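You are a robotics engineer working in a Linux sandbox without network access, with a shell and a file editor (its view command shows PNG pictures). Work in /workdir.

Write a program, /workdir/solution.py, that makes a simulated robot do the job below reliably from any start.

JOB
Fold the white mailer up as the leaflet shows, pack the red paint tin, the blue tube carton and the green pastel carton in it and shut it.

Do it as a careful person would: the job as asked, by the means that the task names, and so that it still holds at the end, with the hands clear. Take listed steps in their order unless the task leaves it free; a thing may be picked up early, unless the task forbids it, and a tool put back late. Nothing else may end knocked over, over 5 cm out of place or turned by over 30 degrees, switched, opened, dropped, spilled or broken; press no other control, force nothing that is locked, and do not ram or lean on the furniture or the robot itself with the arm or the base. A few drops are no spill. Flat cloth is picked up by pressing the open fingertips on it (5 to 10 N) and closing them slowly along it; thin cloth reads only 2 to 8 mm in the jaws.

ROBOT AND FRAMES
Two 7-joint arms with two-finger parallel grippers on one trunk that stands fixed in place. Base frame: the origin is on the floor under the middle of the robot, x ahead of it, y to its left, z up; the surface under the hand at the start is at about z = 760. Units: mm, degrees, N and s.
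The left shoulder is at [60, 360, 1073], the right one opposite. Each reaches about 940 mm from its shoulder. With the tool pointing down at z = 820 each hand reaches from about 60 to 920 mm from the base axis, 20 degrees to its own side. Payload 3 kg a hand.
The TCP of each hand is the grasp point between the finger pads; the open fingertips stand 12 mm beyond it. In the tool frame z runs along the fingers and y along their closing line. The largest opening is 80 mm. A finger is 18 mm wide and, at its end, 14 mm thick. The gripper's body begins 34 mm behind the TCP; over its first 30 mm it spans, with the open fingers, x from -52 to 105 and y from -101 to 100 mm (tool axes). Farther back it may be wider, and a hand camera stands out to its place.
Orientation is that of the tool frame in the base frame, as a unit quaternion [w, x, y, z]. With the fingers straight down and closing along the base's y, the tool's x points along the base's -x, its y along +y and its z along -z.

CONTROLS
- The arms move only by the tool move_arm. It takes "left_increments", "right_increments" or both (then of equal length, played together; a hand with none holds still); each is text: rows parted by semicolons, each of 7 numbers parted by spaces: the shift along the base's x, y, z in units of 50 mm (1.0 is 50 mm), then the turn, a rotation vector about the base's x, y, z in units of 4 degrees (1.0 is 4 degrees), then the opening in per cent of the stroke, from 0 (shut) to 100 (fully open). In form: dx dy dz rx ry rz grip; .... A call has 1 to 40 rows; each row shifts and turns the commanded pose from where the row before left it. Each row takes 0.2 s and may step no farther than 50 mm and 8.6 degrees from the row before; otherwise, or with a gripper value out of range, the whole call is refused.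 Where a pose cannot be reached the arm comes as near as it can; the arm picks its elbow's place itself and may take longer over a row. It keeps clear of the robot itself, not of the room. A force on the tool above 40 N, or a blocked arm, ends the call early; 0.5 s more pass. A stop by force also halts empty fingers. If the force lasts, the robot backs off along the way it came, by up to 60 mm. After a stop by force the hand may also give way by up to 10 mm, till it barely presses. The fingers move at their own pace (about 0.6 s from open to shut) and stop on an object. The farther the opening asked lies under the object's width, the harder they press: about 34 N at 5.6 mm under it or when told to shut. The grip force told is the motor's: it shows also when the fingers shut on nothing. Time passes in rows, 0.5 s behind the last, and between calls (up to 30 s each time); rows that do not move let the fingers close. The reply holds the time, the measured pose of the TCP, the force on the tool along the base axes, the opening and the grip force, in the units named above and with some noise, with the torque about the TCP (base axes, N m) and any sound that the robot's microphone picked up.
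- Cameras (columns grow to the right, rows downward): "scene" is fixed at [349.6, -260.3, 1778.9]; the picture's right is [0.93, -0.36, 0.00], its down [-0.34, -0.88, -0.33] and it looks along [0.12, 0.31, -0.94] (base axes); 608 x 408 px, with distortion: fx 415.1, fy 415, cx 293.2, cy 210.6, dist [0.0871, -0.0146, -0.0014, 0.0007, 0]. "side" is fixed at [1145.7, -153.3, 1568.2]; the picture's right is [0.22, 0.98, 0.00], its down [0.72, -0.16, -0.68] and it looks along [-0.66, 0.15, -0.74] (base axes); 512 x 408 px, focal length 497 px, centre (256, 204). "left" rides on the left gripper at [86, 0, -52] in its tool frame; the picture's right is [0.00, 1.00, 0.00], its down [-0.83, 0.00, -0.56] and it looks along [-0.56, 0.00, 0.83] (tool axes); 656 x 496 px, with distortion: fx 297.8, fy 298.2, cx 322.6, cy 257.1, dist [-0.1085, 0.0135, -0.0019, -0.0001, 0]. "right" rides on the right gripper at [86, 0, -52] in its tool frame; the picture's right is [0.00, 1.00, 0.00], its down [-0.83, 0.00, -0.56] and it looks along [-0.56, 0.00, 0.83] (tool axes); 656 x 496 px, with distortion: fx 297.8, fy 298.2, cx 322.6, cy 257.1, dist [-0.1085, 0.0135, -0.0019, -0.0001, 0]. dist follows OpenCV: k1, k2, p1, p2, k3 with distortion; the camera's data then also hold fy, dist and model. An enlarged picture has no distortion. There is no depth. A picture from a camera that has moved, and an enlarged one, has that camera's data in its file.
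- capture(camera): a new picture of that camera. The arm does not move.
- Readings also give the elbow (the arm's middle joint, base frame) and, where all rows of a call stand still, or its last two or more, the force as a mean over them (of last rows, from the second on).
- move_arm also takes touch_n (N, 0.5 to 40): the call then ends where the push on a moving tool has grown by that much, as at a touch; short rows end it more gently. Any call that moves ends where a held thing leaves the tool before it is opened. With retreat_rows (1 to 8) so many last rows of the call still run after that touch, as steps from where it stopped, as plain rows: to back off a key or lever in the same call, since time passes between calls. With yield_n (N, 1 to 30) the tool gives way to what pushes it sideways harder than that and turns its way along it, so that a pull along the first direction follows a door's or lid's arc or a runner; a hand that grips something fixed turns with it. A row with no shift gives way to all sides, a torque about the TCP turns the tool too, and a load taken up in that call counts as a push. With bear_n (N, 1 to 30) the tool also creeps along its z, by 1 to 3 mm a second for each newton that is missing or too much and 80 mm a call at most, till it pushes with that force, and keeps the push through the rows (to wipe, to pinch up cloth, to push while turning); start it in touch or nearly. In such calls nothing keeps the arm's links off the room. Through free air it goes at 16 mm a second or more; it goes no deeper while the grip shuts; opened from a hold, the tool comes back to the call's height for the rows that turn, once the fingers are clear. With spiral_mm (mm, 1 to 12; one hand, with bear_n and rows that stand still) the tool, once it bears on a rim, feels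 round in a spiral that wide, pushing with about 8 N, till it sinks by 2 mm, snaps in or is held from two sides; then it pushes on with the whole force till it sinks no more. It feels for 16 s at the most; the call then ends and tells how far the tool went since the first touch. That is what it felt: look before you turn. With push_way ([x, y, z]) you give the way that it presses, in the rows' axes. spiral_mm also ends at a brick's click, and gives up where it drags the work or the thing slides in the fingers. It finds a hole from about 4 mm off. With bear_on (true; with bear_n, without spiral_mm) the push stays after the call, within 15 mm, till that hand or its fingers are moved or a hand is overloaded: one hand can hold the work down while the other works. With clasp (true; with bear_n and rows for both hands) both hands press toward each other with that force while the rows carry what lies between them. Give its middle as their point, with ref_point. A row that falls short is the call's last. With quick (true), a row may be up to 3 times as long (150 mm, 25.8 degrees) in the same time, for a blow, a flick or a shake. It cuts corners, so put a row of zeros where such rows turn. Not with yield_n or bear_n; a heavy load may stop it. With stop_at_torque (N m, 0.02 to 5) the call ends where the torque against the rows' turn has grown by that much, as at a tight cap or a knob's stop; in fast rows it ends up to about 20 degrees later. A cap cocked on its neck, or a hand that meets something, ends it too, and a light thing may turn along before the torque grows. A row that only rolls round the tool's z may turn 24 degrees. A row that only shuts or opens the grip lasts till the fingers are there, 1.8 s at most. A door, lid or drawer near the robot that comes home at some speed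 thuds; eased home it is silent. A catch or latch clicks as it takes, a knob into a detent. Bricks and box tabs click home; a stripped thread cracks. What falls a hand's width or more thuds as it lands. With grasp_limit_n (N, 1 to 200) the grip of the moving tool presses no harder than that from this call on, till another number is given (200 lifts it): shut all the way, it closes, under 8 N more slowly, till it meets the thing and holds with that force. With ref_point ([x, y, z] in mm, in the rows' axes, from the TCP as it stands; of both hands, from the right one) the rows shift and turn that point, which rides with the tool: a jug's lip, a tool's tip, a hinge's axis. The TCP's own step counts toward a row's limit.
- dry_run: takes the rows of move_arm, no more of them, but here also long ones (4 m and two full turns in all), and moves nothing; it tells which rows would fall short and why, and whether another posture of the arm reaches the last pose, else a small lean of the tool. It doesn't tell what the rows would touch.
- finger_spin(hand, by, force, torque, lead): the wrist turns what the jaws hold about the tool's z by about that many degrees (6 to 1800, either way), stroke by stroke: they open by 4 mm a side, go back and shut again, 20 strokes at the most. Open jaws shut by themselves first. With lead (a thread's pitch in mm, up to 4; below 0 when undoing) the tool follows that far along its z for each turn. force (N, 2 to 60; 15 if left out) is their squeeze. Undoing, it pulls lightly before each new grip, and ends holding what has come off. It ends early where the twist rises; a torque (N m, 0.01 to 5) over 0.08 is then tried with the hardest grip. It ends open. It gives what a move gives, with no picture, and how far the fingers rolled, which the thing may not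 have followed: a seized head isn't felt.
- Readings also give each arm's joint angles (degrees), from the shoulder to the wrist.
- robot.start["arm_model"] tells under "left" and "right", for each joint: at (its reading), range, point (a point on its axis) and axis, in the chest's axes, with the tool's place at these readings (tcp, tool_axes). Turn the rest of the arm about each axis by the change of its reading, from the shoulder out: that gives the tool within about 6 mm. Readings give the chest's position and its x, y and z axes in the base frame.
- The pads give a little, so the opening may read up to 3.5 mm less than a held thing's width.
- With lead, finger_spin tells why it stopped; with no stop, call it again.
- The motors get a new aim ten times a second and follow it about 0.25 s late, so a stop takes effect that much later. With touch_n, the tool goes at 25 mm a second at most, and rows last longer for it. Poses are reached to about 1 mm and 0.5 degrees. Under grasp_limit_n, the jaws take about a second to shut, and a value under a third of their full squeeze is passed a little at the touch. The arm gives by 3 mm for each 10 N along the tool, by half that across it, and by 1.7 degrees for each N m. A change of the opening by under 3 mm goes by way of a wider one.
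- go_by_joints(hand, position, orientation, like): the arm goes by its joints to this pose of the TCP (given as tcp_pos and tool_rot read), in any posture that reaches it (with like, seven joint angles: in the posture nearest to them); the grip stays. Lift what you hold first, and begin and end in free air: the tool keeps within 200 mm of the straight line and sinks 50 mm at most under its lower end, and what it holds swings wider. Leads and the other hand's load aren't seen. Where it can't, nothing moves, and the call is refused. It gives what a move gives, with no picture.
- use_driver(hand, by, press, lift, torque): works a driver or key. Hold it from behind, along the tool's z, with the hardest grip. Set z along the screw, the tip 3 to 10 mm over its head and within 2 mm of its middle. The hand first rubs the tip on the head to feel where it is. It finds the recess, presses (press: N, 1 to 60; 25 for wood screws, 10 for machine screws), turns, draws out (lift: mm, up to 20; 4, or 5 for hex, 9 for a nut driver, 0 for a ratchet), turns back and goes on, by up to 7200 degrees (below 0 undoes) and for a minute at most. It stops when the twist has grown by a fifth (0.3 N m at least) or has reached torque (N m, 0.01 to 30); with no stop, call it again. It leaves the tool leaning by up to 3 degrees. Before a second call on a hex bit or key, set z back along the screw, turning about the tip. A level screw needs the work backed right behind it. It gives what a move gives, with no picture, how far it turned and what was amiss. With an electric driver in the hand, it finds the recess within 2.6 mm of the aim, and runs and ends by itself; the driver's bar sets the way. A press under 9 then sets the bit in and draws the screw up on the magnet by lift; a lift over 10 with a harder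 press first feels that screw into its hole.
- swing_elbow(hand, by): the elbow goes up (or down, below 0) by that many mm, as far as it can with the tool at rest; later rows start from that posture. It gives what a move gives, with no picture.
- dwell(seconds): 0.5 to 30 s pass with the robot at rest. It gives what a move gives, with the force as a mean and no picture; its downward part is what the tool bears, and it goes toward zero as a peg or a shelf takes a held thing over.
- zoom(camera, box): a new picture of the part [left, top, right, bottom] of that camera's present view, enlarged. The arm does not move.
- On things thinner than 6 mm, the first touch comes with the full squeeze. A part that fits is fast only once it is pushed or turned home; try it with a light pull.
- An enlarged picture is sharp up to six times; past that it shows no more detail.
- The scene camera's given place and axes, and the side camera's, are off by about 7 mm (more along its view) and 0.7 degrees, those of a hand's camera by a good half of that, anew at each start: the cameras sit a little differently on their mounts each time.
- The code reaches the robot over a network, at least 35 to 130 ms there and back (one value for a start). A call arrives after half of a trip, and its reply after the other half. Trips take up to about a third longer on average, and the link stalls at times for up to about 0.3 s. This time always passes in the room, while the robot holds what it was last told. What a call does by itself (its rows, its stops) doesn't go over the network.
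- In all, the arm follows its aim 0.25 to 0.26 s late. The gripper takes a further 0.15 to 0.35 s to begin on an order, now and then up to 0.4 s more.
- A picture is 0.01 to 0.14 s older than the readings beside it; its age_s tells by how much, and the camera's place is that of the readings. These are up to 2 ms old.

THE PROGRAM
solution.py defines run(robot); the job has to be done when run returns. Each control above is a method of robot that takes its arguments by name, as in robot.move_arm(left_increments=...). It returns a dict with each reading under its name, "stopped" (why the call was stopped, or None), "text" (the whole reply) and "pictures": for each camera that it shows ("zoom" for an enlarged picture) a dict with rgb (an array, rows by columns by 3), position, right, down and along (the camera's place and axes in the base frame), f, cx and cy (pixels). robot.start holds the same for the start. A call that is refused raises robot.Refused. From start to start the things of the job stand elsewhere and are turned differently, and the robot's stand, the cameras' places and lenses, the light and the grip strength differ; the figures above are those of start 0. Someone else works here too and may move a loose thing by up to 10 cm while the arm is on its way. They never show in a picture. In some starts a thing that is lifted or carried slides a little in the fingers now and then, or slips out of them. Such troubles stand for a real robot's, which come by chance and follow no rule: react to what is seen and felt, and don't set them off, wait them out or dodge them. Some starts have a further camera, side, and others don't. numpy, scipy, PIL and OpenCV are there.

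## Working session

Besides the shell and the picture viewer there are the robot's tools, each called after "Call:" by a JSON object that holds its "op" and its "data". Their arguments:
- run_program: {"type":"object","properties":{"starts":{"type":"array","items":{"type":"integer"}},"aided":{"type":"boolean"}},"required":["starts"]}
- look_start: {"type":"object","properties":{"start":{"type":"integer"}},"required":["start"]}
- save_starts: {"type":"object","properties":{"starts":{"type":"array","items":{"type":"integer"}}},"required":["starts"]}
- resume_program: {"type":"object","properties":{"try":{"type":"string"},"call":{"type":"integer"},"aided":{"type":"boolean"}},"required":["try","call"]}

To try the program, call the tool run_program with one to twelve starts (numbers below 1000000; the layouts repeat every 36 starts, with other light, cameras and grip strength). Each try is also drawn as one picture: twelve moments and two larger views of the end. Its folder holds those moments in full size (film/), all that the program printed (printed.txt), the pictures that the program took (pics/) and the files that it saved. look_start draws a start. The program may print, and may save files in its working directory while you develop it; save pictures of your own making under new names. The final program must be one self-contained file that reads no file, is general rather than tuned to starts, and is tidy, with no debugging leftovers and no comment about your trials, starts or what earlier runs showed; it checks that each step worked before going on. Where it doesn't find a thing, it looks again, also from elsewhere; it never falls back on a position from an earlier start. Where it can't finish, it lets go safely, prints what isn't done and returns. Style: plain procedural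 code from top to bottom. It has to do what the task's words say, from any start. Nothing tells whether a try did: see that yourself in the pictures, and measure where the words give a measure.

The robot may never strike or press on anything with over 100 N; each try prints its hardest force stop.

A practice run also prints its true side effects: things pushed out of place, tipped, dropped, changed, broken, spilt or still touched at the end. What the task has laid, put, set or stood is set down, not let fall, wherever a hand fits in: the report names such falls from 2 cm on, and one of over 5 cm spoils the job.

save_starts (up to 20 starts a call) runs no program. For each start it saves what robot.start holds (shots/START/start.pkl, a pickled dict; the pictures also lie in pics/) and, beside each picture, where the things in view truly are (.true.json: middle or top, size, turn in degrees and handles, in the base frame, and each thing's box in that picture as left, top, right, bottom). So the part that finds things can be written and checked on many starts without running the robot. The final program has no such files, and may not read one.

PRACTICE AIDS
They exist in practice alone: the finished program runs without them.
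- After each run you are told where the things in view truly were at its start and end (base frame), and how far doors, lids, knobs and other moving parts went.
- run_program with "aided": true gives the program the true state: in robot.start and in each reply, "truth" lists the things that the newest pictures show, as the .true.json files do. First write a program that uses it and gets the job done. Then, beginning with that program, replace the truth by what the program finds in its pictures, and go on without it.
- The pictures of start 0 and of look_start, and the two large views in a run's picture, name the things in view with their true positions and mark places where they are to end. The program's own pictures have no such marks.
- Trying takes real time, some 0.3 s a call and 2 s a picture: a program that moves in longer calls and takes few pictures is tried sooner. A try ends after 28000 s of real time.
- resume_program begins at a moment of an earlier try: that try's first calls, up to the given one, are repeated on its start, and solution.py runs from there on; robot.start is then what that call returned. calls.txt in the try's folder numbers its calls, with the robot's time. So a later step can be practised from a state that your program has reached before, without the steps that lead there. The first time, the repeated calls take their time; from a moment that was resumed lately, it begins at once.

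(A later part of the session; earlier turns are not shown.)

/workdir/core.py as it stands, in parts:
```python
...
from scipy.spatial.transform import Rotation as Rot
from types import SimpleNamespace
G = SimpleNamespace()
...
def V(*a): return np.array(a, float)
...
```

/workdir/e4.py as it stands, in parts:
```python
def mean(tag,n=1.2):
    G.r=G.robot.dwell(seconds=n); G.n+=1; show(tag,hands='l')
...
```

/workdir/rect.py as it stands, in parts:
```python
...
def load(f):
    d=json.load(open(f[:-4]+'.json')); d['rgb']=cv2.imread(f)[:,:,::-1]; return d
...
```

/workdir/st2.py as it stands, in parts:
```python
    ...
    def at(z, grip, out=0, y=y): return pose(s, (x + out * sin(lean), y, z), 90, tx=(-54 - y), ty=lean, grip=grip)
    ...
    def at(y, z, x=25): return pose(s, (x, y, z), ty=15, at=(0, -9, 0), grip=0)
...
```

Call:
{"op": "run_program", "data": {"starts": [1,3,6,8,13,16,28,33], "aided": true}}

```text
start 1: the program ran to its end; ended at 29 s after 25 calls; force stops 0; side effects: none; picture: runs/033_start1/film.png
truly, at the start (base frame, mm): white mailer middle [452.0, 85.0, 762.0], turned -53.0 degrees; red paint tin middle [479.0, 394.0, 769.0], turned 157.0 degrees; white mailer inside top [455.0, 87.0, 764.0], turned -53.0 degrees; blue tube carton middle [404.0, -209.0, 768.0], turned -29.0 degrees; green pastel carton middle [550.0, -384.0, 768.0], turned 176.0 degrees; watercolour set lid middle [734.0, -325.0, 779.0], turned to -0.0 degrees (shut 0.0, open 184.0); pocket watercolour set middle [735.0, -325.0, 768.0], turned -86.0 degrees; white mailer lid middle [584.0, 185.0, 763.0], turned to -0.0 degrees (shut 90.0, open 0.0); white mailer left lid wing middle [525.0, 264.0, 763.0], turned to -0.0 degrees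 (shut 90.0, open 0.0); white mailer tuck flap middle [647.0, 232.0, 764.0], turned to -0.0 degrees (shut 90.0, open 0.0); white mailer back wall middle [519.0, 135.0, 763.0], turned to 0.0 degrees (shut 90.0, open 0.0); white mailer right inner wall middle [562.0, -61.0, 763.0], turned to 0.0 degrees (shut 90.0, open 0.0); white mailer left back ear middle [452.0, 221.0, 762.0], turned to 0.0 degrees (shut 90.0, open 0.0); white mailer right lid wing middle [644.0, 106.0, 764.0], turned to 0.0 degrees (shut 90.0, open 0.0); white mailer right wall top middle [543.0, -36.0, 763.0], turned to 0.0 degrees (shut 90.0, open 0.0); empty half pan middle [695.0, -435.0, 767.0], turned -108.0 degrees
truly, at the end (base frame, mm): white mailer middle [452.0, 85.0, 762.0], turned -53.0 degrees; red paint tin middle [479.0, 394.0, 769.0], turned 157.0 degrees; white mailer inside top [455.0, 87.0, 764.0], turned -53.0 degrees; blue tube carton middle [404.0, -209.0, 768.0], turned -29.0 degrees; green pastel carton middle [550.0, -384.0, 768.0], turned 176.0 degrees; white mailer left lid wing middle [525.0, 264.0, 763.0], turned to -0.0 degrees (shut 90.0, open 0.0); white mailer left back ear middle [452.0, 221.0, 762.0], turned to 0.0 degrees (shut 90.0, open 0.0); white mailer lid middle [584.0, 185.0, 763.0], turned to -0.0 degrees (shut 90.0, open 0.0); white mailer back wall middle [519.0, 135.0, 763.0], turned to 0.0 degrees (shut 90.0, open 0.0); white mailer tuck flap middle [647.0, 232.0, 764.0], turned to -0.0 degrees (shut 90.0, open 0.0); white mailer left outer wall middle [381.0, 179.0, 762.0], turned to 0.0 degrees (shut 90.0, open 0.0); white mailer left wall top middle [361.0, 205.0, 762.0], turned to 0.0 degrees (shut 90.0, open 0.0); white mailer left inner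 wall middle [342.0, 231.0, 762.0], turned to 0.0 degrees (shut 90.0, open 0.0); white mailer right lid wing middle [644.0, 106.0, 764.0], turned to 0.0 degrees (shut 90.0, open 0.0); white mailer right inner wall middle [562.0, -61.0, 763.0], turned to 0.0 degrees (shut 90.0, open 0.0); watercolour set lid middle [734.0, -325.0, 779.0], turned to -0.0 degrees (shut 0.0, open 184.0)
truly, parts that move: watercolour set lid turns from 0 (shut) to 184 (open) degrees: -0 at the start, -0 to -0 on the way, -0 at the end; white mailer lid turns from 90 (shut) to 0 (open) degrees: -0 at the start, -0 to -0 on the way, -0 at the end; white mailer left lid wing turns from 90 (shut) to 0 (open) degrees: -0 at the start, -0 to -0 on the way, -0 at the end; white mailer tuck flap turns from 90 (shut) to 0 (open) degrees: -0 at the start, -0 to -0 on the way, -0 at the end; white mailer back wall turns from 90 (shut) to 0 (open) degrees: 0 at the start, 0 to 0 on the way, 0 at the end; white mailer right inner wall turns from 90 (shut) to 0 (open) degrees: 0 at the start, 0 to 0 on the way, 0 at the end; white mailer left back ear turns from 90 (shut) to 0 (open) degrees: 0 at the start, 0 to 0 on the way, 0 at the end; white mailer right lid wing turns from 90 (shut) to 0 (open) degrees: 0 at the start, 0 to 0 on the way, 0 at the end

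start 3: the program ran to its end; ended at 25 s after 25 calls; force stops 0; side effects: none; picture: runs/033_start3/film.png
truly, at the start (base frame, mm): white mailer middle [639.0, 137.0, 763.0], turned 167.0 degrees; red paint tin middle [583.0, 538.0, 769.0], turned 55.0 degrees; white mailer inside top [638.0, 133.0, 764.0], turned 167.0 degrees; blue tube carton middle [557.0, -331.0, 768.0], turned 46.0 degrees; green pastel carton middle [642.0, -192.0, 768.0], turned 151.0 degrees; white mailer tuck flap middle [583.0, -100.0, 762.0], turned to -0.0 degrees (shut 90.0, open 0.0); white mailer left lid wing middle [697.0, -47.0, 763.0], turned to 0.0 degrees (shut 90.0, open 0.0); white mailer lid middle [601.0, -24.0, 763.0], turned to -0.0 degrees (shut 90.0, open 0.0); white mailer right front ear middle [552.0, 242.0, 762.0], turned to -0.0 degrees (shut 90.0, open 0.0); white mailer right inner wall middle [461.0, 179.0, 762.0], turned to 0.1 degrees (shut 90.0, open 0.0); white mailer right lid wing middle [505.0, -2.0, 762.0], turned to 0.1 degrees (shut 90.0, open 0.0); white mailer left back ear middle [726.0, 32.0, 764.0], turned to 0.0 degrees (shut 90.0, open 0.0); white mailer right wall top middle [492.0, 172.0, 762.0], turned to 0.1 degrees (shut 90.0, open 0.0); white mailer back wall middle [620.0, 56.0, 763.0], turned to -0.0 degrees (shut 90.0, open 0.0); white mailer right outer wall middle [524.0, 164.0, 762.0], turned to 0.2 degrees (shut 90.0, open 0.0); watercolour set lid middle [835.0, -275.0, 779.0], turned to -0.0 degrees (shut 0.0, open 184.0)
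truly, at the end (base frame, mm): white mailer middle [639.0, 137.0, 763.0], turned 167.0 degrees; red paint tin middle [583.0, 538.0, 769.0], turned 55.0 degrees; white mailer inside top [638.0, 133.0, 764.0], turned 167.0 degrees; blue tube carton middle [557.0, -331.0, 768.0], turned 46.0 degrees; green pastel carton middle [642.0, -192.0, 768.0], turned 151.0 degrees; white mailer right front ear middle [552.0, 242.0, 762.0], turned to -0.0 degrees (shut 90.0, open 0.0); white mailer right wall top middle [492.0, 172.0, 762.0], turned to 0.1 degrees (shut 90.0, open 0.0); white mailer right outer wall middle [524.0, 164.0, 762.0], turned to 0.2 degrees (shut 90.0, open 0.0); white mailer right inner wall middle [461.0, 179.0, 762.0], turned to 0.1 degrees (shut 90.0, open 0.0); white mailer front wall middle [658.0, 218.0, 763.0], turned to 0.0 degrees (shut 90.0, open 0.0); white mailer tuck flap middle [583.0, -100.0, 762.0], turned to -0.0 degrees (shut 90.0, open 0.0); white mailer right back ear middle [515.0, 82.0, 762.0], turned to 0.0 degrees (shut 90.0, open 0.0); white mailer back wall middle [620.0, 56.0, 763.0], turned to -0.0 degrees (shut 90.0, open 0.0); white mailer lid middle [601.0, -24.0, 763.0], turned to -0.0 degrees (shut 90.0, open 0.0); white mailer left front ear middle [764.0, 192.0, 764.0], turned to -0.0 degrees (shut 90.0, open 0.0); white mailer right lid wing middle [505.0, -2.0, 762.0], turned to 0.1 degrees (shut 90.0, open 0.0)
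truly, parts that move: white mailer tuck flap turns from 90 (shut) to 0 (open) degrees: -0 at the start, -0 to -0 on the way, -0 at the end; white mailer left lid wing turns from 90 (shut) to 0 (open) degrees: 0 at the start, 0 to 0 on the way, 0 at the end; white mailer lid turns from 90 (shut) to 0 (open) degrees: -0 at the start, -0 to -0 on the way, -0 at the end; white mailer right front ear turns from 90 (shut) to 0 (open) degrees: -0 at the start, -0 to -0 on the way, -0 at the end; white mailer right inner wall turns from 90 (shut) to 0 (open) degrees: 0.1 at the start, 0.1 to 0.1 on the way, 0.1 at the end; white mailer right lid wing turns from 90 (shut) to 0 (open) degrees: 0.1 at the start, 0.1 to 0.1 on the way, 0.1 at the end; white mailer left back ear turns from 90 (shut) to 0 (open) degrees: 0 at the start, 0 to 0 on the way, 0 at the end; white mailer right wall top turns from 90 (shut) to 0 (open) degrees: 0.1 at the start, 0.1 to 0.1 on the way, 0.1 at the end

start 6: the program ran to its end; ended at 29 s after 25 calls; force stops 0; side effects: none; picture: runs/033_start6/film.png
truly, at the start (base frame, mm): white mailer middle [576.0, -128.0, 762.0], turned -113.0 degrees; red paint tin middle [617.0, 225.0, 769.0], turned 160.0 degrees; white mailer inside top [580.0, -129.0, 764.0], turned -113.0 degrees; blue tube carton middle [648.0, -376.0, 768.0], turned 116.0 degrees; green pastel carton middle [635.0, -499.0, 768.0], turned 14.0 degrees; white mailer right inner wall middle [504.0, -296.0, 762.0], turned to 0.0 degrees (shut 90.0, open 0.0); white mailer right wall top middle [516.0, -266.0, 762.0], turned to 0.0 degrees (shut 90.0, open 0.0); white mailer right outer wall middle [529.0, -236.0, 762.0], turned to -0.1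 degrees (shut 90.0, open 0.0); white mailer right back ear middle [609.0, -260.0, 763.0], turned to -0.0 degrees (shut 90.0, open 0.0); white mailer right front ear middle [458.0, -195.0, 761.0], turned to -0.0 degrees (shut 90.0, open 0.0); white mailer left inner wall middle [648.0, 40.0, 763.0], turned to -0.0 degrees (shut 90.0, open 0.0); white mailer left wall top middle [635.0, 11.0, 763.0], turned to -0.0 degrees (shut 90.0, open 0.0); white mailer left outer wall middle [622.0, -19.0, 762.0], turned to -0.0 degrees (shut 90.0, open 0.0); white mailer right lid wing middle [690.0, -284.0, 763.0], turned to -0.0 degrees (shut 90.0, open 0.0); white mailer left front ear middle [543.0, 4.0, 762.0], turned to -0.0 degrees (shut 90.0, open 0.0); white mailer left back ear middle [694.0, -60.0, 763.0], turned to 0.0 degrees (shut 90.0, open 0.0)
truly, at the end (base frame, mm): white mailer middle [576.0, -128.0, 762.0], turned -113.0 degrees; red paint tin middle [617.0, 225.0, 769.0], turned 160.0 degrees; white mailer inside top [580.0, -129.0, 764.0], turned -113.0 degrees; blue tube carton middle [648.0, -376.0, 768.0], turned 116.0 degrees; green pastel carton middle [635.0, -499.0, 768.0], turned 14.0 degrees; white mailer right outer wall middle [529.0, -236.0, 762.0], turned to -0.1 degrees (shut 90.0, open 0.0); white mailer right wall top middle [516.0, -266.0, 762.0], turned to 0.0 degrees (shut 90.0, open 0.0); white mailer right inner wall middle [504.0, -296.0, 762.0], turned to 0.0 degrees (shut 90.0, open 0.0); white mailer right front ear middle [458.0, -195.0, 761.0], turned to -0.0 degrees (shut 90.0, open 0.0); white mailer right back ear middle [609.0, -260.0, 763.0], turned to -0.0 degrees (shut 90.0, open 0.0); white mailer front wall middle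 [499.0, -95.0, 762.0], turned to 0.0 degrees (shut 90.0, open 0.0); white mailer back wall middle [653.0, -161.0, 763.0], turned to 0.0 degrees (shut 90.0, open 0.0); white mailer right lid wing middle [690.0, -284.0, 763.0], turned to -0.0 degrees (shut 90.0, open 0.0); white mailer lid middle [728.0, -193.0, 763.0], turned to -0.0 degrees (shut 90.0, open 0.0); white mailer left inner wall middle [648.0, 40.0, 763.0], turned to -0.0 degrees (shut 90.0, open 0.0); white mailer left front ear middle [543.0, 4.0, 762.0], turned to -0.0 degrees (shut 90.0, open 0.0)
truly, parts that move: white mailer right inner wall turns from 90 (shut) to 0 (open) degrees: 0 at the start, 0 to 0 on the way, 0 at the end; white mailer right wall top turns from 90 (shut) to 0 (open) degrees: 0 at the start, 0 to 0 on the way, 0 at the end; white mailer right outer wall turns from 90 (shut) to 0 (open) degrees: -0.1 at the start, -0.1 to -0.1 on the way, -0.1 at the end; white mailer right back ear turns from 90 (shut) to 0 (open) degrees: -0 at the start, -0 to -0 on the way, -0 at the end; white mailer right front ear turns from 90 (shut) to 0 (open) degrees: -0 at the start, -0 to -0 on the way, -0 at the end; white mailer left inner wall turns from 90 (shut) to 0 (open) degrees: -0 at the start, -0 to -0 on the way, -0 at the end; white mailer left wall top turns from 90 (shut) to 0 (open) degrees: -0 at the start, -0 to -0 on the way, -0 at the end; white mailer left outer wall turns from 90 (shut) to 0 (open) degrees: -0 at the start, -0 to -0 on the way, -0 at the end

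start 8: the program ran to its end; ended at 30 s after 25 calls; force stops 0; side effects: none; picture: runs/033_start8/film.png
truly, at the start (base frame, mm): white mailer middle [648.0, -182.0, 763.0], turned -30.0 degrees; red paint tin middle [651.0, 191.0, 769.0], turned -37.0 degrees; white mailer inside top [650.0, -178.0, 764.0], turned -30.0 degrees; blue tube carton middle [531.0, -389.0, 768.0], turned -176.0 degrees; green pastel carton middle [672.0, -416.0, 768.0], turned 103.0 degrees; white mailer left inner wall middle [489.0, -90.0, 762.0], turned to 0.0 degrees (shut 90.0, open 0.0); white mailer front wall middle [606.0, -254.0, 762.0], turned to 0.0 degrees (shut 90.0, open 0.0); white mailer left front ear middle [513.0, -199.0, 762.0], turned to 0.2 degrees (shut 90.0, open 0.0); white mailer left wall top middle [517.0, -106.0, 762.0], turned to 0.0 degrees (shut 90.0, open 0.0); white mailer left back ear middle [595.0, -56.0, 762.0], turned to 0.0 degrees (shut 90.0, open 0.0); white mailer left outer wall middle [545.0, -123.0, 762.0], turned to 0.2 degrees (shut 90.0, open 0.0); white mailer right front ear middle [701.0, -307.0, 763.0], turned to -0.0 degrees (shut 90.0, open 0.0); white mailer left lid wing middle [645.0, 11.0, 763.0], turned to -0.0 degrees (shut 90.0, open 0.0); white mailer right outer wall middle [750.0, -240.0, 763.0], turned to 0.0 degrees (shut 90.0, open 0.0); white mailer right wall top middle [778.0, -257.0, 764.0], turned to -0.0 degrees (shut 90.0, open 0.0); white mailer back wall middle [689.0, -109.0, 763.0], turned to -0.0 degrees (shut 90.0, open 0.0)
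truly, at the end (base frame, mm): white mailer middle [648.0, -182.0, 763.0], turned -30.0 degrees; red paint tin middle [651.0, 191.0, 769.0], turned -37.0 degrees; white mailer inside top [650.0, -178.0, 764.0], turned -30.0 degrees; blue tube carton middle [531.0, -389.0, 768.0], turned -176.0 degrees; green pastel carton middle [672.0, -416.0, 768.0], turned 103.0 degrees; white mailer left front ear middle [513.0, -199.0, 762.0], turned to 0.2 degrees (shut 90.0, open 0.0); white mailer front wall middle [606.0, -254.0, 762.0], turned to 0.0 degrees (shut 90.0, open 0.0); white mailer left outer wall middle [545.0, -123.0, 762.0], turned to 0.2 degrees (shut 90.0, open 0.0); white mailer left wall top middle [517.0, -106.0, 762.0], turned to 0.0 degrees (shut 90.0, open 0.0); white mailer left inner wall middle [489.0, -90.0, 762.0], turned to 0.0 degrees (shut 90.0, open 0.0); white mailer right front ear middle [701.0, -307.0, 763.0], turned to -0.0 degrees (shut 90.0, open 0.0); white mailer left back ear middle [595.0, -56.0, 762.0], turned to 0.0 degrees (shut 90.0, open 0.0); white mailer back wall middle [689.0, -109.0, 763.0], turned to -0.0 degrees (shut 90.0, open 0.0); white mailer right outer wall middle [750.0, -240.0, 763.0], turned to 0.0 degrees (shut 90.0, open 0.0); white mailer right wall top middle [778.0, -257.0, 764.0], turned to -0.0 degrees (shut 90.0, open 0.0); white mailer left lid wing middle [645.0, 11.0, 763.0], turned to -0.0 degrees (shut 90.0, open 0.0)
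truly, parts that move: white mailer left inner wall turns from 90 (shut) to 0 (open) degrees: 0 at the start, 0 to 0 on the way, 0 at the end; white mailer front wall turns from 90 (shut) to 0 (open) degrees: 0 at the start, 0 to 0 on the way, 0 at the end; white mailer left front ear turns from 90 (shut) to 0 (open) degrees: 0.2 at the start, 0.2 to 0.2 on the way, 0.2 at the end; white mailer left wall top turns from 90 (shut) to 0 (open) degrees: 0 at the start, 0 to 0 on the way, 0 at the end; white mailer left back ear turns from 90 (shut) to 0 (open) degrees: 0 at the start, 0 to 0 on the way, 0 at the end; white mailer left outer wall turns from 90 (shut) to 0 (open) degrees: 0.2 at the start, 0.2 to 0.2 on the way, 0.2 at the end; white mailer right front ear turns from 90 (shut) to 0 (open) degrees: -0 at the start, -0 to -0 on the way, -0 at the end; white mailer left lid wing turns from 90 (shut) to 0 (open) degrees: -0 at the start, -0 to -0 on the way, -0 at the end

start 13: the program ran to its end; ended at 28 s after 25 calls; force stops 0; side effects: none; picture: runs/033_start13/film.png
truly, at the start (base frame, mm): white mailer middle [730.0, -18.0, 763.0], turned 100.0 degrees; red paint tin middle [555.0, 280.0, 769.0], turned -167.0 degrees; white mailer inside top [726.0, -19.0, 765.0], turned 100.0 degrees; blue tube carton middle [652.0, -274.0, 768.0], turned 170.0 degrees; green pastel carton middle [707.0, -358.0, 768.0], turned -3.0 degrees; white mailer left lid wing middle [583.0, -144.0, 762.0], turned to -0.0 degrees (shut 90.0, open 0.0); white mailer right lid wing middle [550.0, 51.0, 762.0], turned to -0.0 degrees (shut 90.0, open 0.0); white mailer left inner wall middle [761.0, -199.0, 764.0], turned to -0.0 degrees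 (shut 90.0, open 0.0); white mailer left back ear middle [668.0, -139.0, 763.0], turned to 0.0 degrees (shut 90.0, open 0.0); white mailer right back ear middle [631.0, 75.0, 762.0], turned to -0.0 degrees (shut 90.0, open 0.0); empty half pan middle [845.0, -485.0, 767.0], turned -108.0 degrees; white mailer left wall top middle [756.0, -167.0, 763.0], turned to -0.0 degrees (shut 90.0, open 0.0); white mailer lid middle [567.0, -46.0, 762.0], turned to 0.2 degrees (shut 90.0, open 0.0); white mailer tuck flap middle [490.0, -60.0, 762.0], turned to 0.0 degrees (shut 90.0, open 0.0); watercolour set lid middle [885.0, -375.0, 779.0], turned to -0.0 degrees (shut 0.0, open 184.0); white mailer left outer wall middle [750.0, -134.0, 763.0], turned to 0.0 degrees (shut 90.0, open 0.0)
truly, at the end (base frame, mm): white mailer middle [730.0, -18.0, 763.0], turned 100.0 degrees; red paint tin middle [555.0, 280.0, 769.0], turned -167.0 degrees; white mailer inside top [726.0, -19.0, 765.0], turned 100.0 degrees; blue tube carton middle [652.0, -274.0, 768.0], turned 170.0 degrees; green pastel carton middle [707.0, -358.0, 768.0], turned -3.0 degrees; white mailer left lid wing middle [583.0, -144.0, 762.0], turned to -0.0 degrees (shut 90.0, open 0.0); white mailer left back ear middle [668.0, -139.0, 763.0], turned to 0.0 degrees (shut 90.0, open 0.0); white mailer tuck flap middle [490.0, -60.0, 762.0], turned to 0.0 degrees (shut 90.0, open 0.0); white mailer right inner wall middle [699.0, 162.0, 763.0], turned to -0.0 degrees (shut 90.0, open 0.0); white mailer right lid wing middle [550.0, 51.0, 762.0], turned to -0.0 degrees (shut 90.0, open 0.0); white mailer right back ear middle [631.0, 75.0, 762.0], turned to -0.0 degrees (shut 90.0, open 0.0); white mailer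 lid middle [567.0, -46.0, 762.0], turned to 0.2 degrees (shut 90.0, open 0.0); white mailer right wall top middle [704.0, 130.0, 763.0], turned to -0.0 degrees (shut 90.0, open 0.0); white mailer right outer wall middle [710.0, 98.0, 763.0], turned to -0.0 degrees (shut 90.0, open 0.0); white mailer left inner wall middle [761.0, -199.0, 764.0], turned to -0.0 degrees (shut 90.0, open 0.0); white mailer left wall top middle [756.0, -167.0, 763.0], turned to -0.0 degrees (shut 90.0, open 0.0)
truly, parts that move: white mailer left lid wing turns from 90 (shut) to 0 (open) degrees: -0 at the start, -0 to -0 on the way, -0 at the end; white mailer right lid wing turns from 90 (shut) to 0 (open) degrees: -0 at the start, -0 to -0 on the way, -0 at the end; white mailer left inner wall turns from 90 (shut) to 0 (open) degrees: -0 at the start, -0 to -0 on the way, -0 at the end; white mailer left back ear turns from 90 (shut) to 0 (open) degrees: 0 at the start, 0 to 0 on the way, 0 at the end; white mailer right back ear turns from 90 (shut) to 0 (open) degrees: -0 at the start, -0 to -0 on the way, -0 at the end; white mailer left wall top turns from 90 (shut) to 0 (open) degrees: -0 at the start, -0 to -0 on the way, -0 at the end; white mailer lid turns from 90 (shut) to 0 (open) degrees: 0.2 at the start, 0.2 to 0.2 on the way, 0.2 at the end; white mailer tuck flap turns from 90 (shut) to 0 (open) degrees: 0 at the start, 0 to 0 on the way, 0 at the end

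start 16: the program ran to its end; ended at 28 s after 25 calls; force stops 0; side effects: none; picture: runs/033_start16/film.png
truly, at the start (base frame, mm): white mailer middle [546.0, 57.0, 763.0], turned -31.0 degrees; red paint tin middle [416.0, 517.0, 769.0], turned -173.0 degrees; white mailer inside top [548.0, 61.0, 764.0], turned -31.0 degrees; blue tube carton middle [552.0, -134.0, 768.0], turned -24.0 degrees; green pastel carton middle [426.0, -140.0, 768.0], turned 103.0 degrees; white mailer left lid wing middle [548.0, 250.0, 763.0], turned to -0.0 degrees (shut 90.0, open 0.0); white mailer left back ear middle [496.0, 184.0, 763.0], turned to 0.0 degrees (shut 90.0, open 0.0); white mailer tuck flap middle [673.0, 265.0, 764.0], turned to -0.0 degrees (shut 90.0, open 0.0); white mailer lid middle [632.0, 199.0, 764.0], turned to -0.0 degrees (shut 90.0, open 0.0); white mailer right front ear middle [596.0, -69.0, 763.0], turned to 0.0 degrees (shut 90.0, open 0.0); watercolour set lid middle [734.0, -275.0, 779.0], turned to -0.0 degrees (shut 0.0, open 184.0); white mailer back wall middle [589.0, 129.0, 763.0], turned to -0.0 degrees (shut 90.0, open 0.0); white mailer left wall top middle [417.0, 136.0, 762.0], turned to 0.0 degrees (shut 90.0, open 0.0); white mailer left inner wall middle [389.0, 153.0, 762.0], turned to 0.0 degrees (shut 90.0, open 0.0); white mailer left outer wall middle [445.0, 119.0, 762.0], turned to 0.1 degrees (shut 90.0, open 0.0); pocket watercolour set middle [735.0, -275.0, 768.0], turned -86.0 degrees
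truly, at the end (base frame, mm): white mailer middle [546.0, 57.0, 763.0], turned -31.0 degrees; red paint tin middle [416.0, 517.0, 769.0], turned -173.0 degrees; white mailer inside top [548.0, 61.0, 764.0], turned -31.0 degrees; blue tube carton middle [552.0, -134.0, 768.0], turned -24.0 degrees; green pastel carton middle [426.0, -140.0, 768.0], turned 103.0 degrees; white mailer left lid wing middle [548.0, 250.0, 763.0], turned to -0.0 degrees (shut 90.0, open 0.0); white mailer left back ear middle [496.0, 184.0, 763.0], turned to 0.0 degrees (shut 90.0, open 0.0); white mailer lid middle [632.0, 199.0, 764.0], turned to -0.0 degrees (shut 90.0, open 0.0); white mailer back wall middle [589.0, 129.0, 763.0], turned to -0.0 degrees (shut 90.0, open 0.0); white mailer tuck flap middle [673.0, 265.0, 764.0], turned to -0.0 degrees (shut 90.0, open 0.0); white mailer left outer wall middle [445.0, 119.0, 762.0], turned to 0.1 degrees (shut 90.0, open 0.0); white mailer left wall top middle [417.0, 136.0, 762.0], turned to 0.0 degrees (shut 90.0, open 0.0); white mailer left inner wall middle [389.0, 153.0, 762.0], turned to 0.0 degrees (shut 90.0, open 0.0); watercolour set lid middle [734.0, -275.0, 779.0], turned to -0.0 degrees (shut 0.0, open 184.0); white mailer right front ear middle [596.0, -69.0, 763.0], turned to 0.0 degrees (shut 90.0, open 0.0); pocket watercolour set middle [735.0, -275.0, 768.0], turned -86.0 degrees
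truly, parts that move: white mailer left lid wing turns from 90 (shut) to 0 (open) degrees: -0 at the start, -0 to -0 on the way, -0 at the end; white mailer left back ear turns from 90 (shut) to 0 (open) degrees: 0 at the start, 0 to 0 on the way, 0 at the end; white mailer tuck flap turns from 90 (shut) to 0 (open) degrees: -0 at the start, -0 to -0 on the way, -0 at the end; white mailer lid turns from 90 (shut) to 0 (open) degrees: -0 at the start, -0 to -0 on the way, -0 at the end; white mailer right front ear turns from 90 (shut) to 0 (open) degrees: 0 at the start, 0 to 0 on the way, 0 at the end; watercolour set lid turns from 0 (shut) to 184 (open) degrees: -0 at the start, -0 to -0 on the way, -0 at the end; white mailer back wall turns from 90 (shut) to 0 (open) degrees: -0 at the start, -0 to -0 on the way, -0 at the end; white mailer left wall top turns from 90 (shut) to 0 (open) degrees: 0 at the start, 0 to 0 on the way, 0 at the end

start 28: the program ran to its end; ended at 28 s after 25 calls; force stops 0; side effects: none; picture: runs/033_start28/film.png
truly, at the start (base frame, mm): white mailer middle [595.0, 13.0, 763.0], turned 47.0 degrees; red paint tin middle [583.0, 303.0, 769.0], turned -57.0 degrees; white mailer inside top [592.0, 16.0, 764.0], turned 47.0 degrees; blue tube carton middle [517.0, -254.0, 768.0], turned 87.0 degrees; green pastel carton middle [620.0, -414.0, 768.0], turned 124.0 degrees; white mailer right back ear middle [608.0, 149.0, 763.0], turned to -0.0 degrees (shut 90.0, open 0.0); white mailer right lid wing middle [539.0, 198.0, 763.0], turned to -0.0 degrees (shut 90.0, open 0.0); white mailer right inner wall middle [719.0, 148.0, 764.0], turned to -0.0 degrees (shut 90.0, open 0.0); white mailer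 right wall top middle [697.0, 124.0, 764.0], turned to -0.0 degrees (shut 90.0, open 0.0); white mailer right outer wall middle [675.0, 100.0, 764.0], turned to -0.0 degrees (shut 90.0, open 0.0); watercolour set lid middle [784.0, -425.0, 779.0], turned to -0.0 degrees (shut 0.0, open 184.0); white mailer back wall middle [533.0, 70.0, 763.0], turned to 0.0 degrees (shut 90.0, open 0.0); white mailer lid middle [473.0, 125.0, 762.0], turned to 0.1 degrees (shut 90.0, open 0.0); pocket watercolour set middle [785.0, -425.0, 768.0], turned -86.0 degrees; white mailer right front ear middle [729.0, 37.0, 764.0], turned to -0.0 degrees (shut 90.0, open 0.0); white mailer tuck flap middle [416.0, 178.0, 762.0], turned to 0.0 degrees (shut 90.0, open 0.0)
truly, at the end (base frame, mm): white mailer middle [595.0, 13.0, 763.0], turned 47.0 degrees; red paint tin middle [583.0, 303.0, 769.0], turned -57.0 degrees; white mailer inside top [592.0, 16.0, 764.0], turned 47.0 degrees; blue tube carton middle [517.0, -254.0, 768.0], turned 87.0 degrees; green pastel carton middle [620.0, -414.0, 768.0], turned 124.0 degrees; white mailer right lid wing middle [539.0, 198.0, 763.0], turned to -0.0 degrees (shut 90.0, open 0.0); white mailer tuck flap middle [416.0, 178.0, 762.0], turned to 0.0 degrees (shut 90.0, open 0.0); white mailer right back ear middle [608.0, 149.0, 763.0], turned to -0.0 degrees (shut 90.0, open 0.0); white mailer lid middle [473.0, 125.0, 762.0], turned to 0.1 degrees (shut 90.0, open 0.0); white mailer left inner wall middle [471.0, -122.0, 762.0], turned to -0.0 degrees (shut 90.0, open 0.0); white mailer left front ear middle [582.0, -123.0, 763.0], turned to -0.0 degrees (shut 90.0, open 0.0); white mailer left wall top middle [493.0, -98.0, 762.0],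 turned to -0.0 degrees (shut 90.0, open 0.0); white mailer left outer wall middle [515.0, -74.0, 762.0], turned to -0.0 degrees (shut 90.0, open 0.0); white mailer back wall middle [533.0, 70.0, 763.0], turned to 0.0 degrees (shut 90.0, open 0.0); white mailer right outer wall middle [675.0, 100.0, 764.0], turned to -0.0 degrees (shut 90.0, open 0.0); white mailer right wall top middle [697.0, 124.0, 764.0], turned to -0.0 degrees (shut 90.0, open 0.0)
truly, parts that move: white mailer right back ear turns from 90 (shut) to 0 (open) degrees: -0 at the start, -0 to -0 on the way, -0 at the end; white mailer right lid wing turns from 90 (shut) to 0 (open) degrees: -0 at the start, -0 to -0 on the way, -0 at the end; white mailer right inner wall turns from 90 (shut) to 0 (open) degrees: -0 at the start, -0 to -0 on the way, -0 at the end; white mailer right wall top turns from 90 (shut) to 0 (open) degrees: -0 at the start, -0 to -0 on the way, -0 at the end; white mailer right outer wall turns from 90 (shut) to 0 (open) degrees: -0 at the start, -0 to -0 on the way, -0 at the end; watercolour set lid turns from 0 (shut) to 184 (open) degrees: -0 at the start, -0 to -0 on the way, -0 at the end; white mailer back wall turns from 90 (shut) to 0 (open) degrees: 0 at the start, 0 to 0 on the way, 0 at the end; white mailer lid turns from 90 (shut) to 0 (open) degrees: 0.1 at the start, 0.1 to 0.1 on the way, 0.1 at the end

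start 33: the program ran to its end; ended at 28 s after 25 calls; force stops 0; side effects: none; picture: runs/033_start33/film.png
truly, at the start (base frame, mm): white mailer middle [448.0, -141.0, 762.0], turned -79.0 degrees; red paint tin middle [387.0, 203.0, 769.0], turned 2.0 degrees; white mailer inside top [452.0, -141.0, 764.0], turned -79.0 degrees; blue tube carton middle [454.0, -410.0, 768.0], turned -153.0 degrees; green pastel carton middle [359.0, -464.0, 768.0], turned -89.0 degrees; white mailer left lid wing middle [592.0, -13.0, 763.0], turned to 0.0 degrees (shut 90.0, open 0.0); mailer leaflet middle [872.0, -80.0, 895.0], turned -90.0 degrees; white mailer tuck flap middle [687.0, -95.0, 764.0], turned to -0.0 degrees (shut 90.0, open 0.0); white mailer lid middle [610.0, -110.0, 764.0], turned to -0.0 degrees (shut 90.0, open 0.0); white mailer left back ear middle [508.0, -19.0, 763.0], turned to 0.0 degrees (shut 90.0, open 0.0); white mailer right inner wall middle [482.0, -321.0, 763.0], turned to -0.0 degrees (shut 90.0, open 0.0); white mailer back wall middle [530.0, -126.0, 763.0], turned to 0.0 degrees (shut 90.0, open 0.0); white mailer right wall top middle [476.0, -290.0, 763.0], turned to -0.0 degrees (shut 90.0, open 0.0); white mailer right lid wing middle [629.0, -207.0, 764.0], turned to 0.0 degrees (shut 90.0, open 0.0); white mailer left outer wall middle [425.0, -26.0, 762.0], turned to -0.0 degrees (shut 90.0, open 0.0); white mailer left wall top middle [419.0, 7.0, 762.0], turned to -0.0 degrees (shut 90.0, open 0.0)
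truly, at the end (base frame, mm): white mailer middle [448.0, -141.0, 762.0], turned -79.0 degrees; red paint tin middle [387.0, 203.0, 769.0], turned 2.0 degrees; white mailer inside top [452.0, -141.0, 764.0], turned -79.0 degrees; blue tube carton middle [454.0, -410.0, 768.0], turned -153.0 degrees; green pastel carton middle [359.0, -464.0, 768.0], turned -89.0 degrees; white mailer right back ear middle [549.0, -233.0, 763.0], turned to -0.0 degrees (shut 90.0, open 0.0); white mailer right outer wall middle [470.0, -257.0, 763.0], turned to -0.0 degrees (shut 90.0, open 0.0); white mailer right wall top middle [476.0, -290.0, 763.0], turned to -0.0 degrees (shut 90.0, open 0.0); white mailer right inner wall middle [482.0, -321.0, 763.0], turned to -0.0 degrees (shut 90.0, open 0.0); white mailer right lid wing middle [629.0, -207.0, 764.0], turned to 0.0 degrees (shut 90.0, open 0.0); white mailer back wall middle [530.0, -126.0, 763.0], turned to 0.0 degrees (shut 90.0, open 0.0); white mailer right front ear middle [388.0, -264.0, 762.0], turned to -0.0 degrees (shut 90.0, open 0.0); white mailer lid middle [610.0, -110.0, 764.0], turned to -0.0 degrees (shut 90.0, open 0.0); white mailer front wall middle [366.0, -157.0, 762.0], turned to 0.0 degrees (shut 90.0, open 0.0); white mailer tuck flap middle [687.0, -95.0, 764.0], turned to -0.0 degrees (shut 90.0, open 0.0); white mailer left back ear middle [508.0, -19.0, 763.0], turned to 0.0 degrees (shut 90.0, open 0.0)
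truly, parts that move: white mailer left lid wing turns from 90 (shut) to 0 (open) degrees: 0 at the start, 0 to 0 on the way, 0 at the end; white mailer tuck flap turns from 90 (shut) to 0 (open) degrees: -0 at the start, -0 to -0 on the way, -0 at the end; white mailer lid turns from 90 (shut) to 0 (open) degrees: -0 at the start, -0 to -0 on the way, -0 at the end; white mailer left back ear turns from 90 (shut) to 0 (open) degrees: 0 at the start, 0 to 0 on the way, 0 at the end; white mailer right inner wall turns from 90 (shut) to 0 (open) degrees: -0 at the start, -0 to -0 on the way, -0 at the end; white mailer back wall turns from 90 (shut) to 0 (open) degrees: 0 at the start, 0 to 0 on the way, 0 at the end; white mailer right wall top turns from 90 (shut) to 0 (open) degrees: -0 at the start, -0 to -0 on the way, -0 at the end; white mailer right lid wing turns from 90 (shut) to 0 (open) degrees: 0 at the start, 0 to 0 on the way, 0 at the end
```

```bash
cd /workdir; ls runs/033_start28/pics | head -4; python3 - <<'E'
import cv2,glob,numpy as np
fs=sorted(glob.glob('runs/033_start28/pics/*.png'))
im=[cv2.resize(cv2.imread(f),None,fx=.6,fy=.6,interpolation=cv2.INTER_AREA) for f in fs[:12]]
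cv2.imwrite('v/o.png',np.vstack([np.hstack(im[i:i+4]) for i in range(0,12,4)]))
E
```

```text
000_left.json
000_left.png
000_right.json
000_right.pngTraceback (most recent call last):
  File "<stdin>", line 4, in <module>
    return _nx.concatenate(arrs, 1, dtype=dtype, casting=casting)
           ~~~~~~~~~~~~~~~^^^^^^^^^^^^^^^^^^^^^^^^^^^^^^^^^^^^^^^
ValueError: all the input array dimensions except for the concatenation axis must match exactly, but along dimension 0, the array at index 0 has size 298 and the array at index 2 has size 245
```

View /workdir/v/o.png

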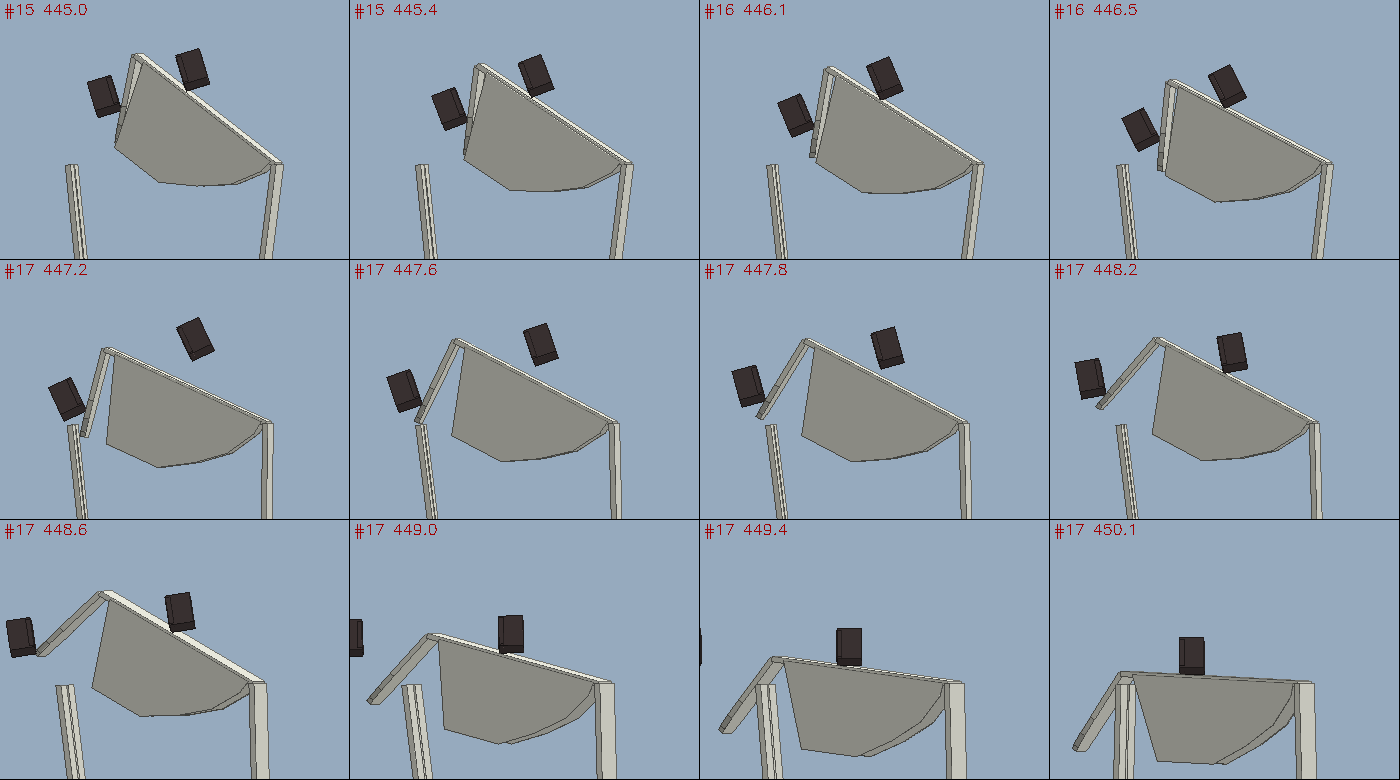

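```bash
cd /workdir; python3 - <<'E'
import cv2,glob,numpy as np
fs=[f for f in sorted(glob.glob('runs/033_start28/pics/*.png')) if '/000' not in f]
im=[cv2.resize(cv2.imread(f),None,fx=.6,fy=.6,interpolation=cv2.INTER_AREA) for f in fs[:12]]
cv2.imwrite('v/o.png',np.vstack([np.hstack(im[i:i+4]) for i in range(0,12,4)]))
E
```

```text
(no output)
```

View /workdir/v/o.png

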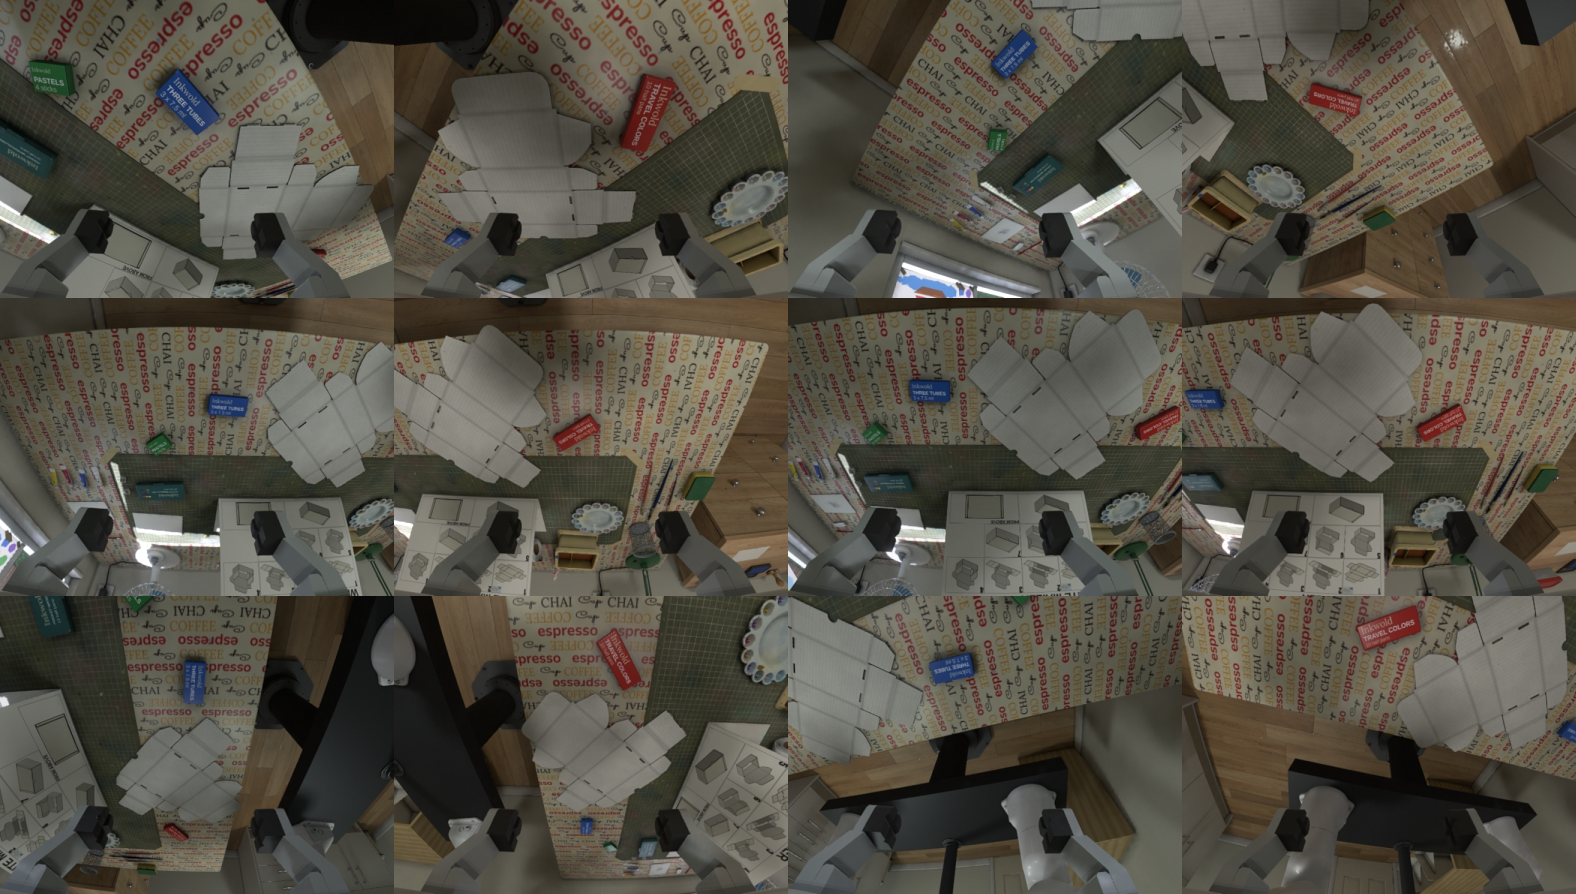

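```bash
cd /workdir; cat > vis0.py <<'E'
TABLE = 760
def prepare(s, pic):
    """A hand's picture without distortion, as log colour, with the open fingers masked."""
    K = np.array([[pic['f'], 0, pic['cx']], [0, pic.get('fy', pic['f']), pic['cy']], [0, 0, 1]])
    wide = K + np.array([[0, 0, 50], [0, 0, 30], [0, 0, 0]]); size = (pic['rgb'].shape[1] + 100, pic['rgb'].shape[0] + 60)
    u, v = cv2.initUndistortRectifyMap(K, V(*pic.get('dist', [0] * 5)), None, wide, size, cv2.CV_32FC1)
    seen = ((u > 1) & (v > 1) & (u < size[0] - 102) & (v < size[1] - 62)).astype(np.uint8)
    view = SimpleNamespace(s=s, K=wide, axes=V(pic['right'], pic['down'], pic['along']), at=V(*pic['position']), seen=seen,
                           log=np.log(cv2.remap(pic['rgb'].astype(np.float32), u, v, cv2.INTER_LINEAR) + 6))
    R = V(*[(0, 1, 0), (-.828, 0, -.561), (-.561, 0, .828)]) @ np.eye(3)
    for side in (1, -1):
        finger = V(*[(x, side * y, z) for z, xs, ys in ((15, (-15, 15), (34, 60)), (-12, (-18, 18), (33, 74)), (-32, (-24, 24), (30, 104))) for x in xs for y in ys])
        q = (finger - (86, 0, -52)) @ R.T @ wide.T
        cv2.fillConvexPoly(seen, cv2.convexHull((q[:, :2] / q[:, 2:]).astype(np.int32)), 0)
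    return view

def camera(view, mount=None):
    """The 3 x 4 matrix that takes a point of the room into the picture."""
    mount = G.mount[view.s] if mount is None else mount
    R = Rot.from_rotvec(np.radians(mount[:3])).as_matrix() @ view.axes
    return view.K @ np.c_[R, -R @ (view.at + mount[3:] @ view.axes)]

def level(P, z): return np.c_[P[:, :2], P[:, 2] * z + P[:, 3]]
def through(H, points):
    q = np.c_[points, np.ones(len(points))] @ H.T
    return q[:, :2] / q[:, 2:]

def plan(view, image, corner, size, step, z=TABLE):
    """The image as seen from straight above at height z (columns along x, rows along y), and where it is valid."""
    H = level(camera(view), z) @ V((step, 0, corner[0]), (0, step, corner[1]), (0, 0, 1))
    def warp(a): return cv2.warpPerspective(a, H, size, flags=cv2.INTER_LINEAR | cv2.WARP_INVERSE_MAP)
    x, y = np.meshgrid(np.arange(size[0]) * step + corner[0], np.arange(size[1]) * step + corner[1])
    near = np.hypot(x - view.at[0], y - view.at[1]) < 1.6 * (view.at[2] - z)
    return warp(image), (warp(view.seen.astype(np.float32)) > .99) & near

def blur(a, sigma): return cv2.GaussianBlur(a, (0, 0), sigma)

def calibrate(views):
    """Find how the hands' cameras sit on their mounts: all views have to agree on the table's pattern."""
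    corner, size, step = (250, -650), (400, 870), 1.5
    for rounds in range(2):
        plans = []
        for view in views:
            grey, valid = plan(view, view.log[..., 1], corner, size, step)
            valid = cv2.erode(valid.astype(np.uint8), np.ones((25, 25)), borderValue=0)
            plans.append((np.clip(128 + 150 * (blur(grey, .8) - blur(grey, 6)), 0, 255).astype(np.uint8), valid, grey))
        pairs = []
        for i, j in combinations(range(len(views)), 2):
            a = cv2.goodFeaturesToTrack(plans[i][0], 150, .08, 12, mask=plans[i][1] & plans[j][1], blockSize=9)
            if a is None: continue
            flow = dict(winSize=(21, 21), maxLevel=2 - rounds)
            b = cv2.calcOpticalFlowPyrLK(plans[i][0], plans[j][0], a, None, **flow)[0]
            back = cv2.calcOpticalFlowPyrLK(plans[j][0], plans[i][0], b, None, **flow)[0]
            good = (np.linalg.norm(back - a, axis=2) < .3) & (np.linalg.norm(b - a, axis=2) < 15)
            pairs.append([(views[k], through(level(camera(views[k]), TABLE), p[good] * step + corner)) for k, p in ((i, a), (j, b))])
        def misfit(m):
            mount = {1: m[:6], -1: m[6:]}
            spots = [[through(np.linalg.inv(level(camera(view, mount[view.s]), TABLE)), pixels) for view, pixels in pair] for pair in pairs]
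            return np.concatenate([(a - b).ravel() for a, b in spots] + [m / np.tile((2, 2, 2, 20, 20, 20), 2)])
        m = np.r_[G.mount[1], G.mount[-1]]
        for scale in (2, .4): m = least_squares(misfit, m, loss='cauchy', f_scale=scale, x_scale=np.tile((1, 1, 1, 7, 7, 7), 2)).x
        G.mount = {1: m[:6], -1: m[6:]}
    G.dbg = misfit(m)
    return (np.abs(misfit(m)) < .6).sum() > 400
E
sed -i '1,3{s/^from types import SimpleNamespace/from types import SimpleNamespace\nfrom itertools import combinations\nfrom scipy.optimize import least_squares/}' core.py
cat > vt.py <<'E'
import glob,json,pickle,time,sys
for f in ['core.py','dev.py']+sorted(glob.glob('vis?.py')): exec(compile(open(f).read(),f,'exec'))
def loadpic(f):
    d=json.load(open(f[:-4]+'.json')); d['rgb']=cv2.imread(f)[:,:,::-1].copy(); return d
def views_of(run):
    out=[]
    for f in sorted(glob.glob('runs/%s/pics/*.png'%run)):
        n,c=f.split('/')[-1][:-4].split('_')
        if c in('left','right') and int(n): v=prepare(1 if c=='right' else -1,loadpic(f)); v.n=int(n); out.append(v)
    return out
def start_truth(k):
    T={}
    for f in glob.glob('shots/%d/**/*.true.json'%(k%36),recursive=True):
        d=json.load(open(f)); d=d if isinstance(d,list) else d.get('things',d.get('truth'))
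        for t in d: T[t['name']]=t
    return T
def rgb(a): return np.clip((np.exp(a)-6)*1.5,0,255).astype(np.uint8)[...,::-1].copy()
def sheet(ims,cols,scale=1):
    ims=[cv2.resize(i if i.ndim==3 else cv2.cvtColor(i,cv2.COLOR_GRAY2BGR),None,fx=scale,fy=scale,interpolation=cv2.INTER_AREA) for i in ims]
    h,w=max(i.shape[0] for i in ims),max(i.shape[1] for i in ims)
    ims=[np.pad(i,((0,h-i.shape[0]),(0,w-i.shape[1]),(0,0))) for i in ims]; ims+=[ims[0]*0]*(-len(ims)%cols)
    cv2.imwrite('v/o.png',np.vstack([np.hstack(ims[i:i+cols]) for i in range(0,len(ims),cols)]))
E
cat > u1.py <<'E'
exec(open('vt.py').read())
np.set_printoptions(precision=2)
for k in (1,3,6,8,13,16,28,33):
    vs=views_of('033_start%d'%k)
    for name,sel in (('all',range(7)),('sub',(2,3,4)),('s2',(2,3,4,5))):
        G.mount={1:np.zeros(6),-1:np.zeros(6)}; t=time.time()
        ok=calibrate([vs[2*i+j] for i in sel for j in (0,1)])
        print(k,name,ok,G.mount[1],G.mount[-1],len(G.dbg),'%.2f %.2f t%.1f'%(np.median(abs(G.dbg)),(abs(G.dbg)<.6).mean(),time.time()-t))
    if k==6: break
E
python3 u1.py
```

```text
1 all True [ 0.25  0.32  0.04  2.76 -1.77  5.24] [-0.06 -0.03 -0.21  6.25 -1.01 -0.29] 8738 0.30 0.73 t2.8
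1 sub True [ 0.2   0.54  0.09  4.59 -1.32  4.98] [-0.02  0.02 -0.18  6.68 -1.49  0.12] 1854 0.27 0.73 t0.7
1 s2 True [ 0.21  0.44  0.06  3.76 -1.3   4.96] [-0.07 -0.03 -0.22  6.27 -0.9  -0.17] 3490 0.31 0.74 t1.2
3 all True [ 0.47 -0.3   0.07  0.05 -1.18  4.52] [-0.27 -0.5   0.25  0.45 -2.2  -5.19] 10060 0.58 0.51 t5.3
3 sub True [ 0.54  0.04  0.14  2.57 -1.39  3.92] [-0.22 -0.43  0.24  0.96 -2.29 -5.06] 2276 0.45 0.60 t0.6
3 s2 True [ 0.44 -0.11  0.12  1.76 -0.57  3.39] [-0.19 -0.47  0.29  0.87 -2.81 -5.34] 3808 0.46 0.59 t1.4
6 all True [ 0.05 -0.29  0.29 -2.59  1.56 -5.18] [ 0.17  0.08 -0.01  3.   -3.43 -0.18] 10100 0.47 0.60 t3.4
6 sub True [-0.07 -0.26  0.31 -2.2   3.04 -5.03] [ 0.22  0.08 -0.02  3.08 -3.72 -0.31] 2572 0.44 0.64 t0.7
6 s2 True [ 0.07 -0.2   0.22 -1.92  1.28 -5.56] [ 0.24  0.08 -0.06  2.89 -3.85 -0.54] 3586 0.44 0.63 t1.1
```

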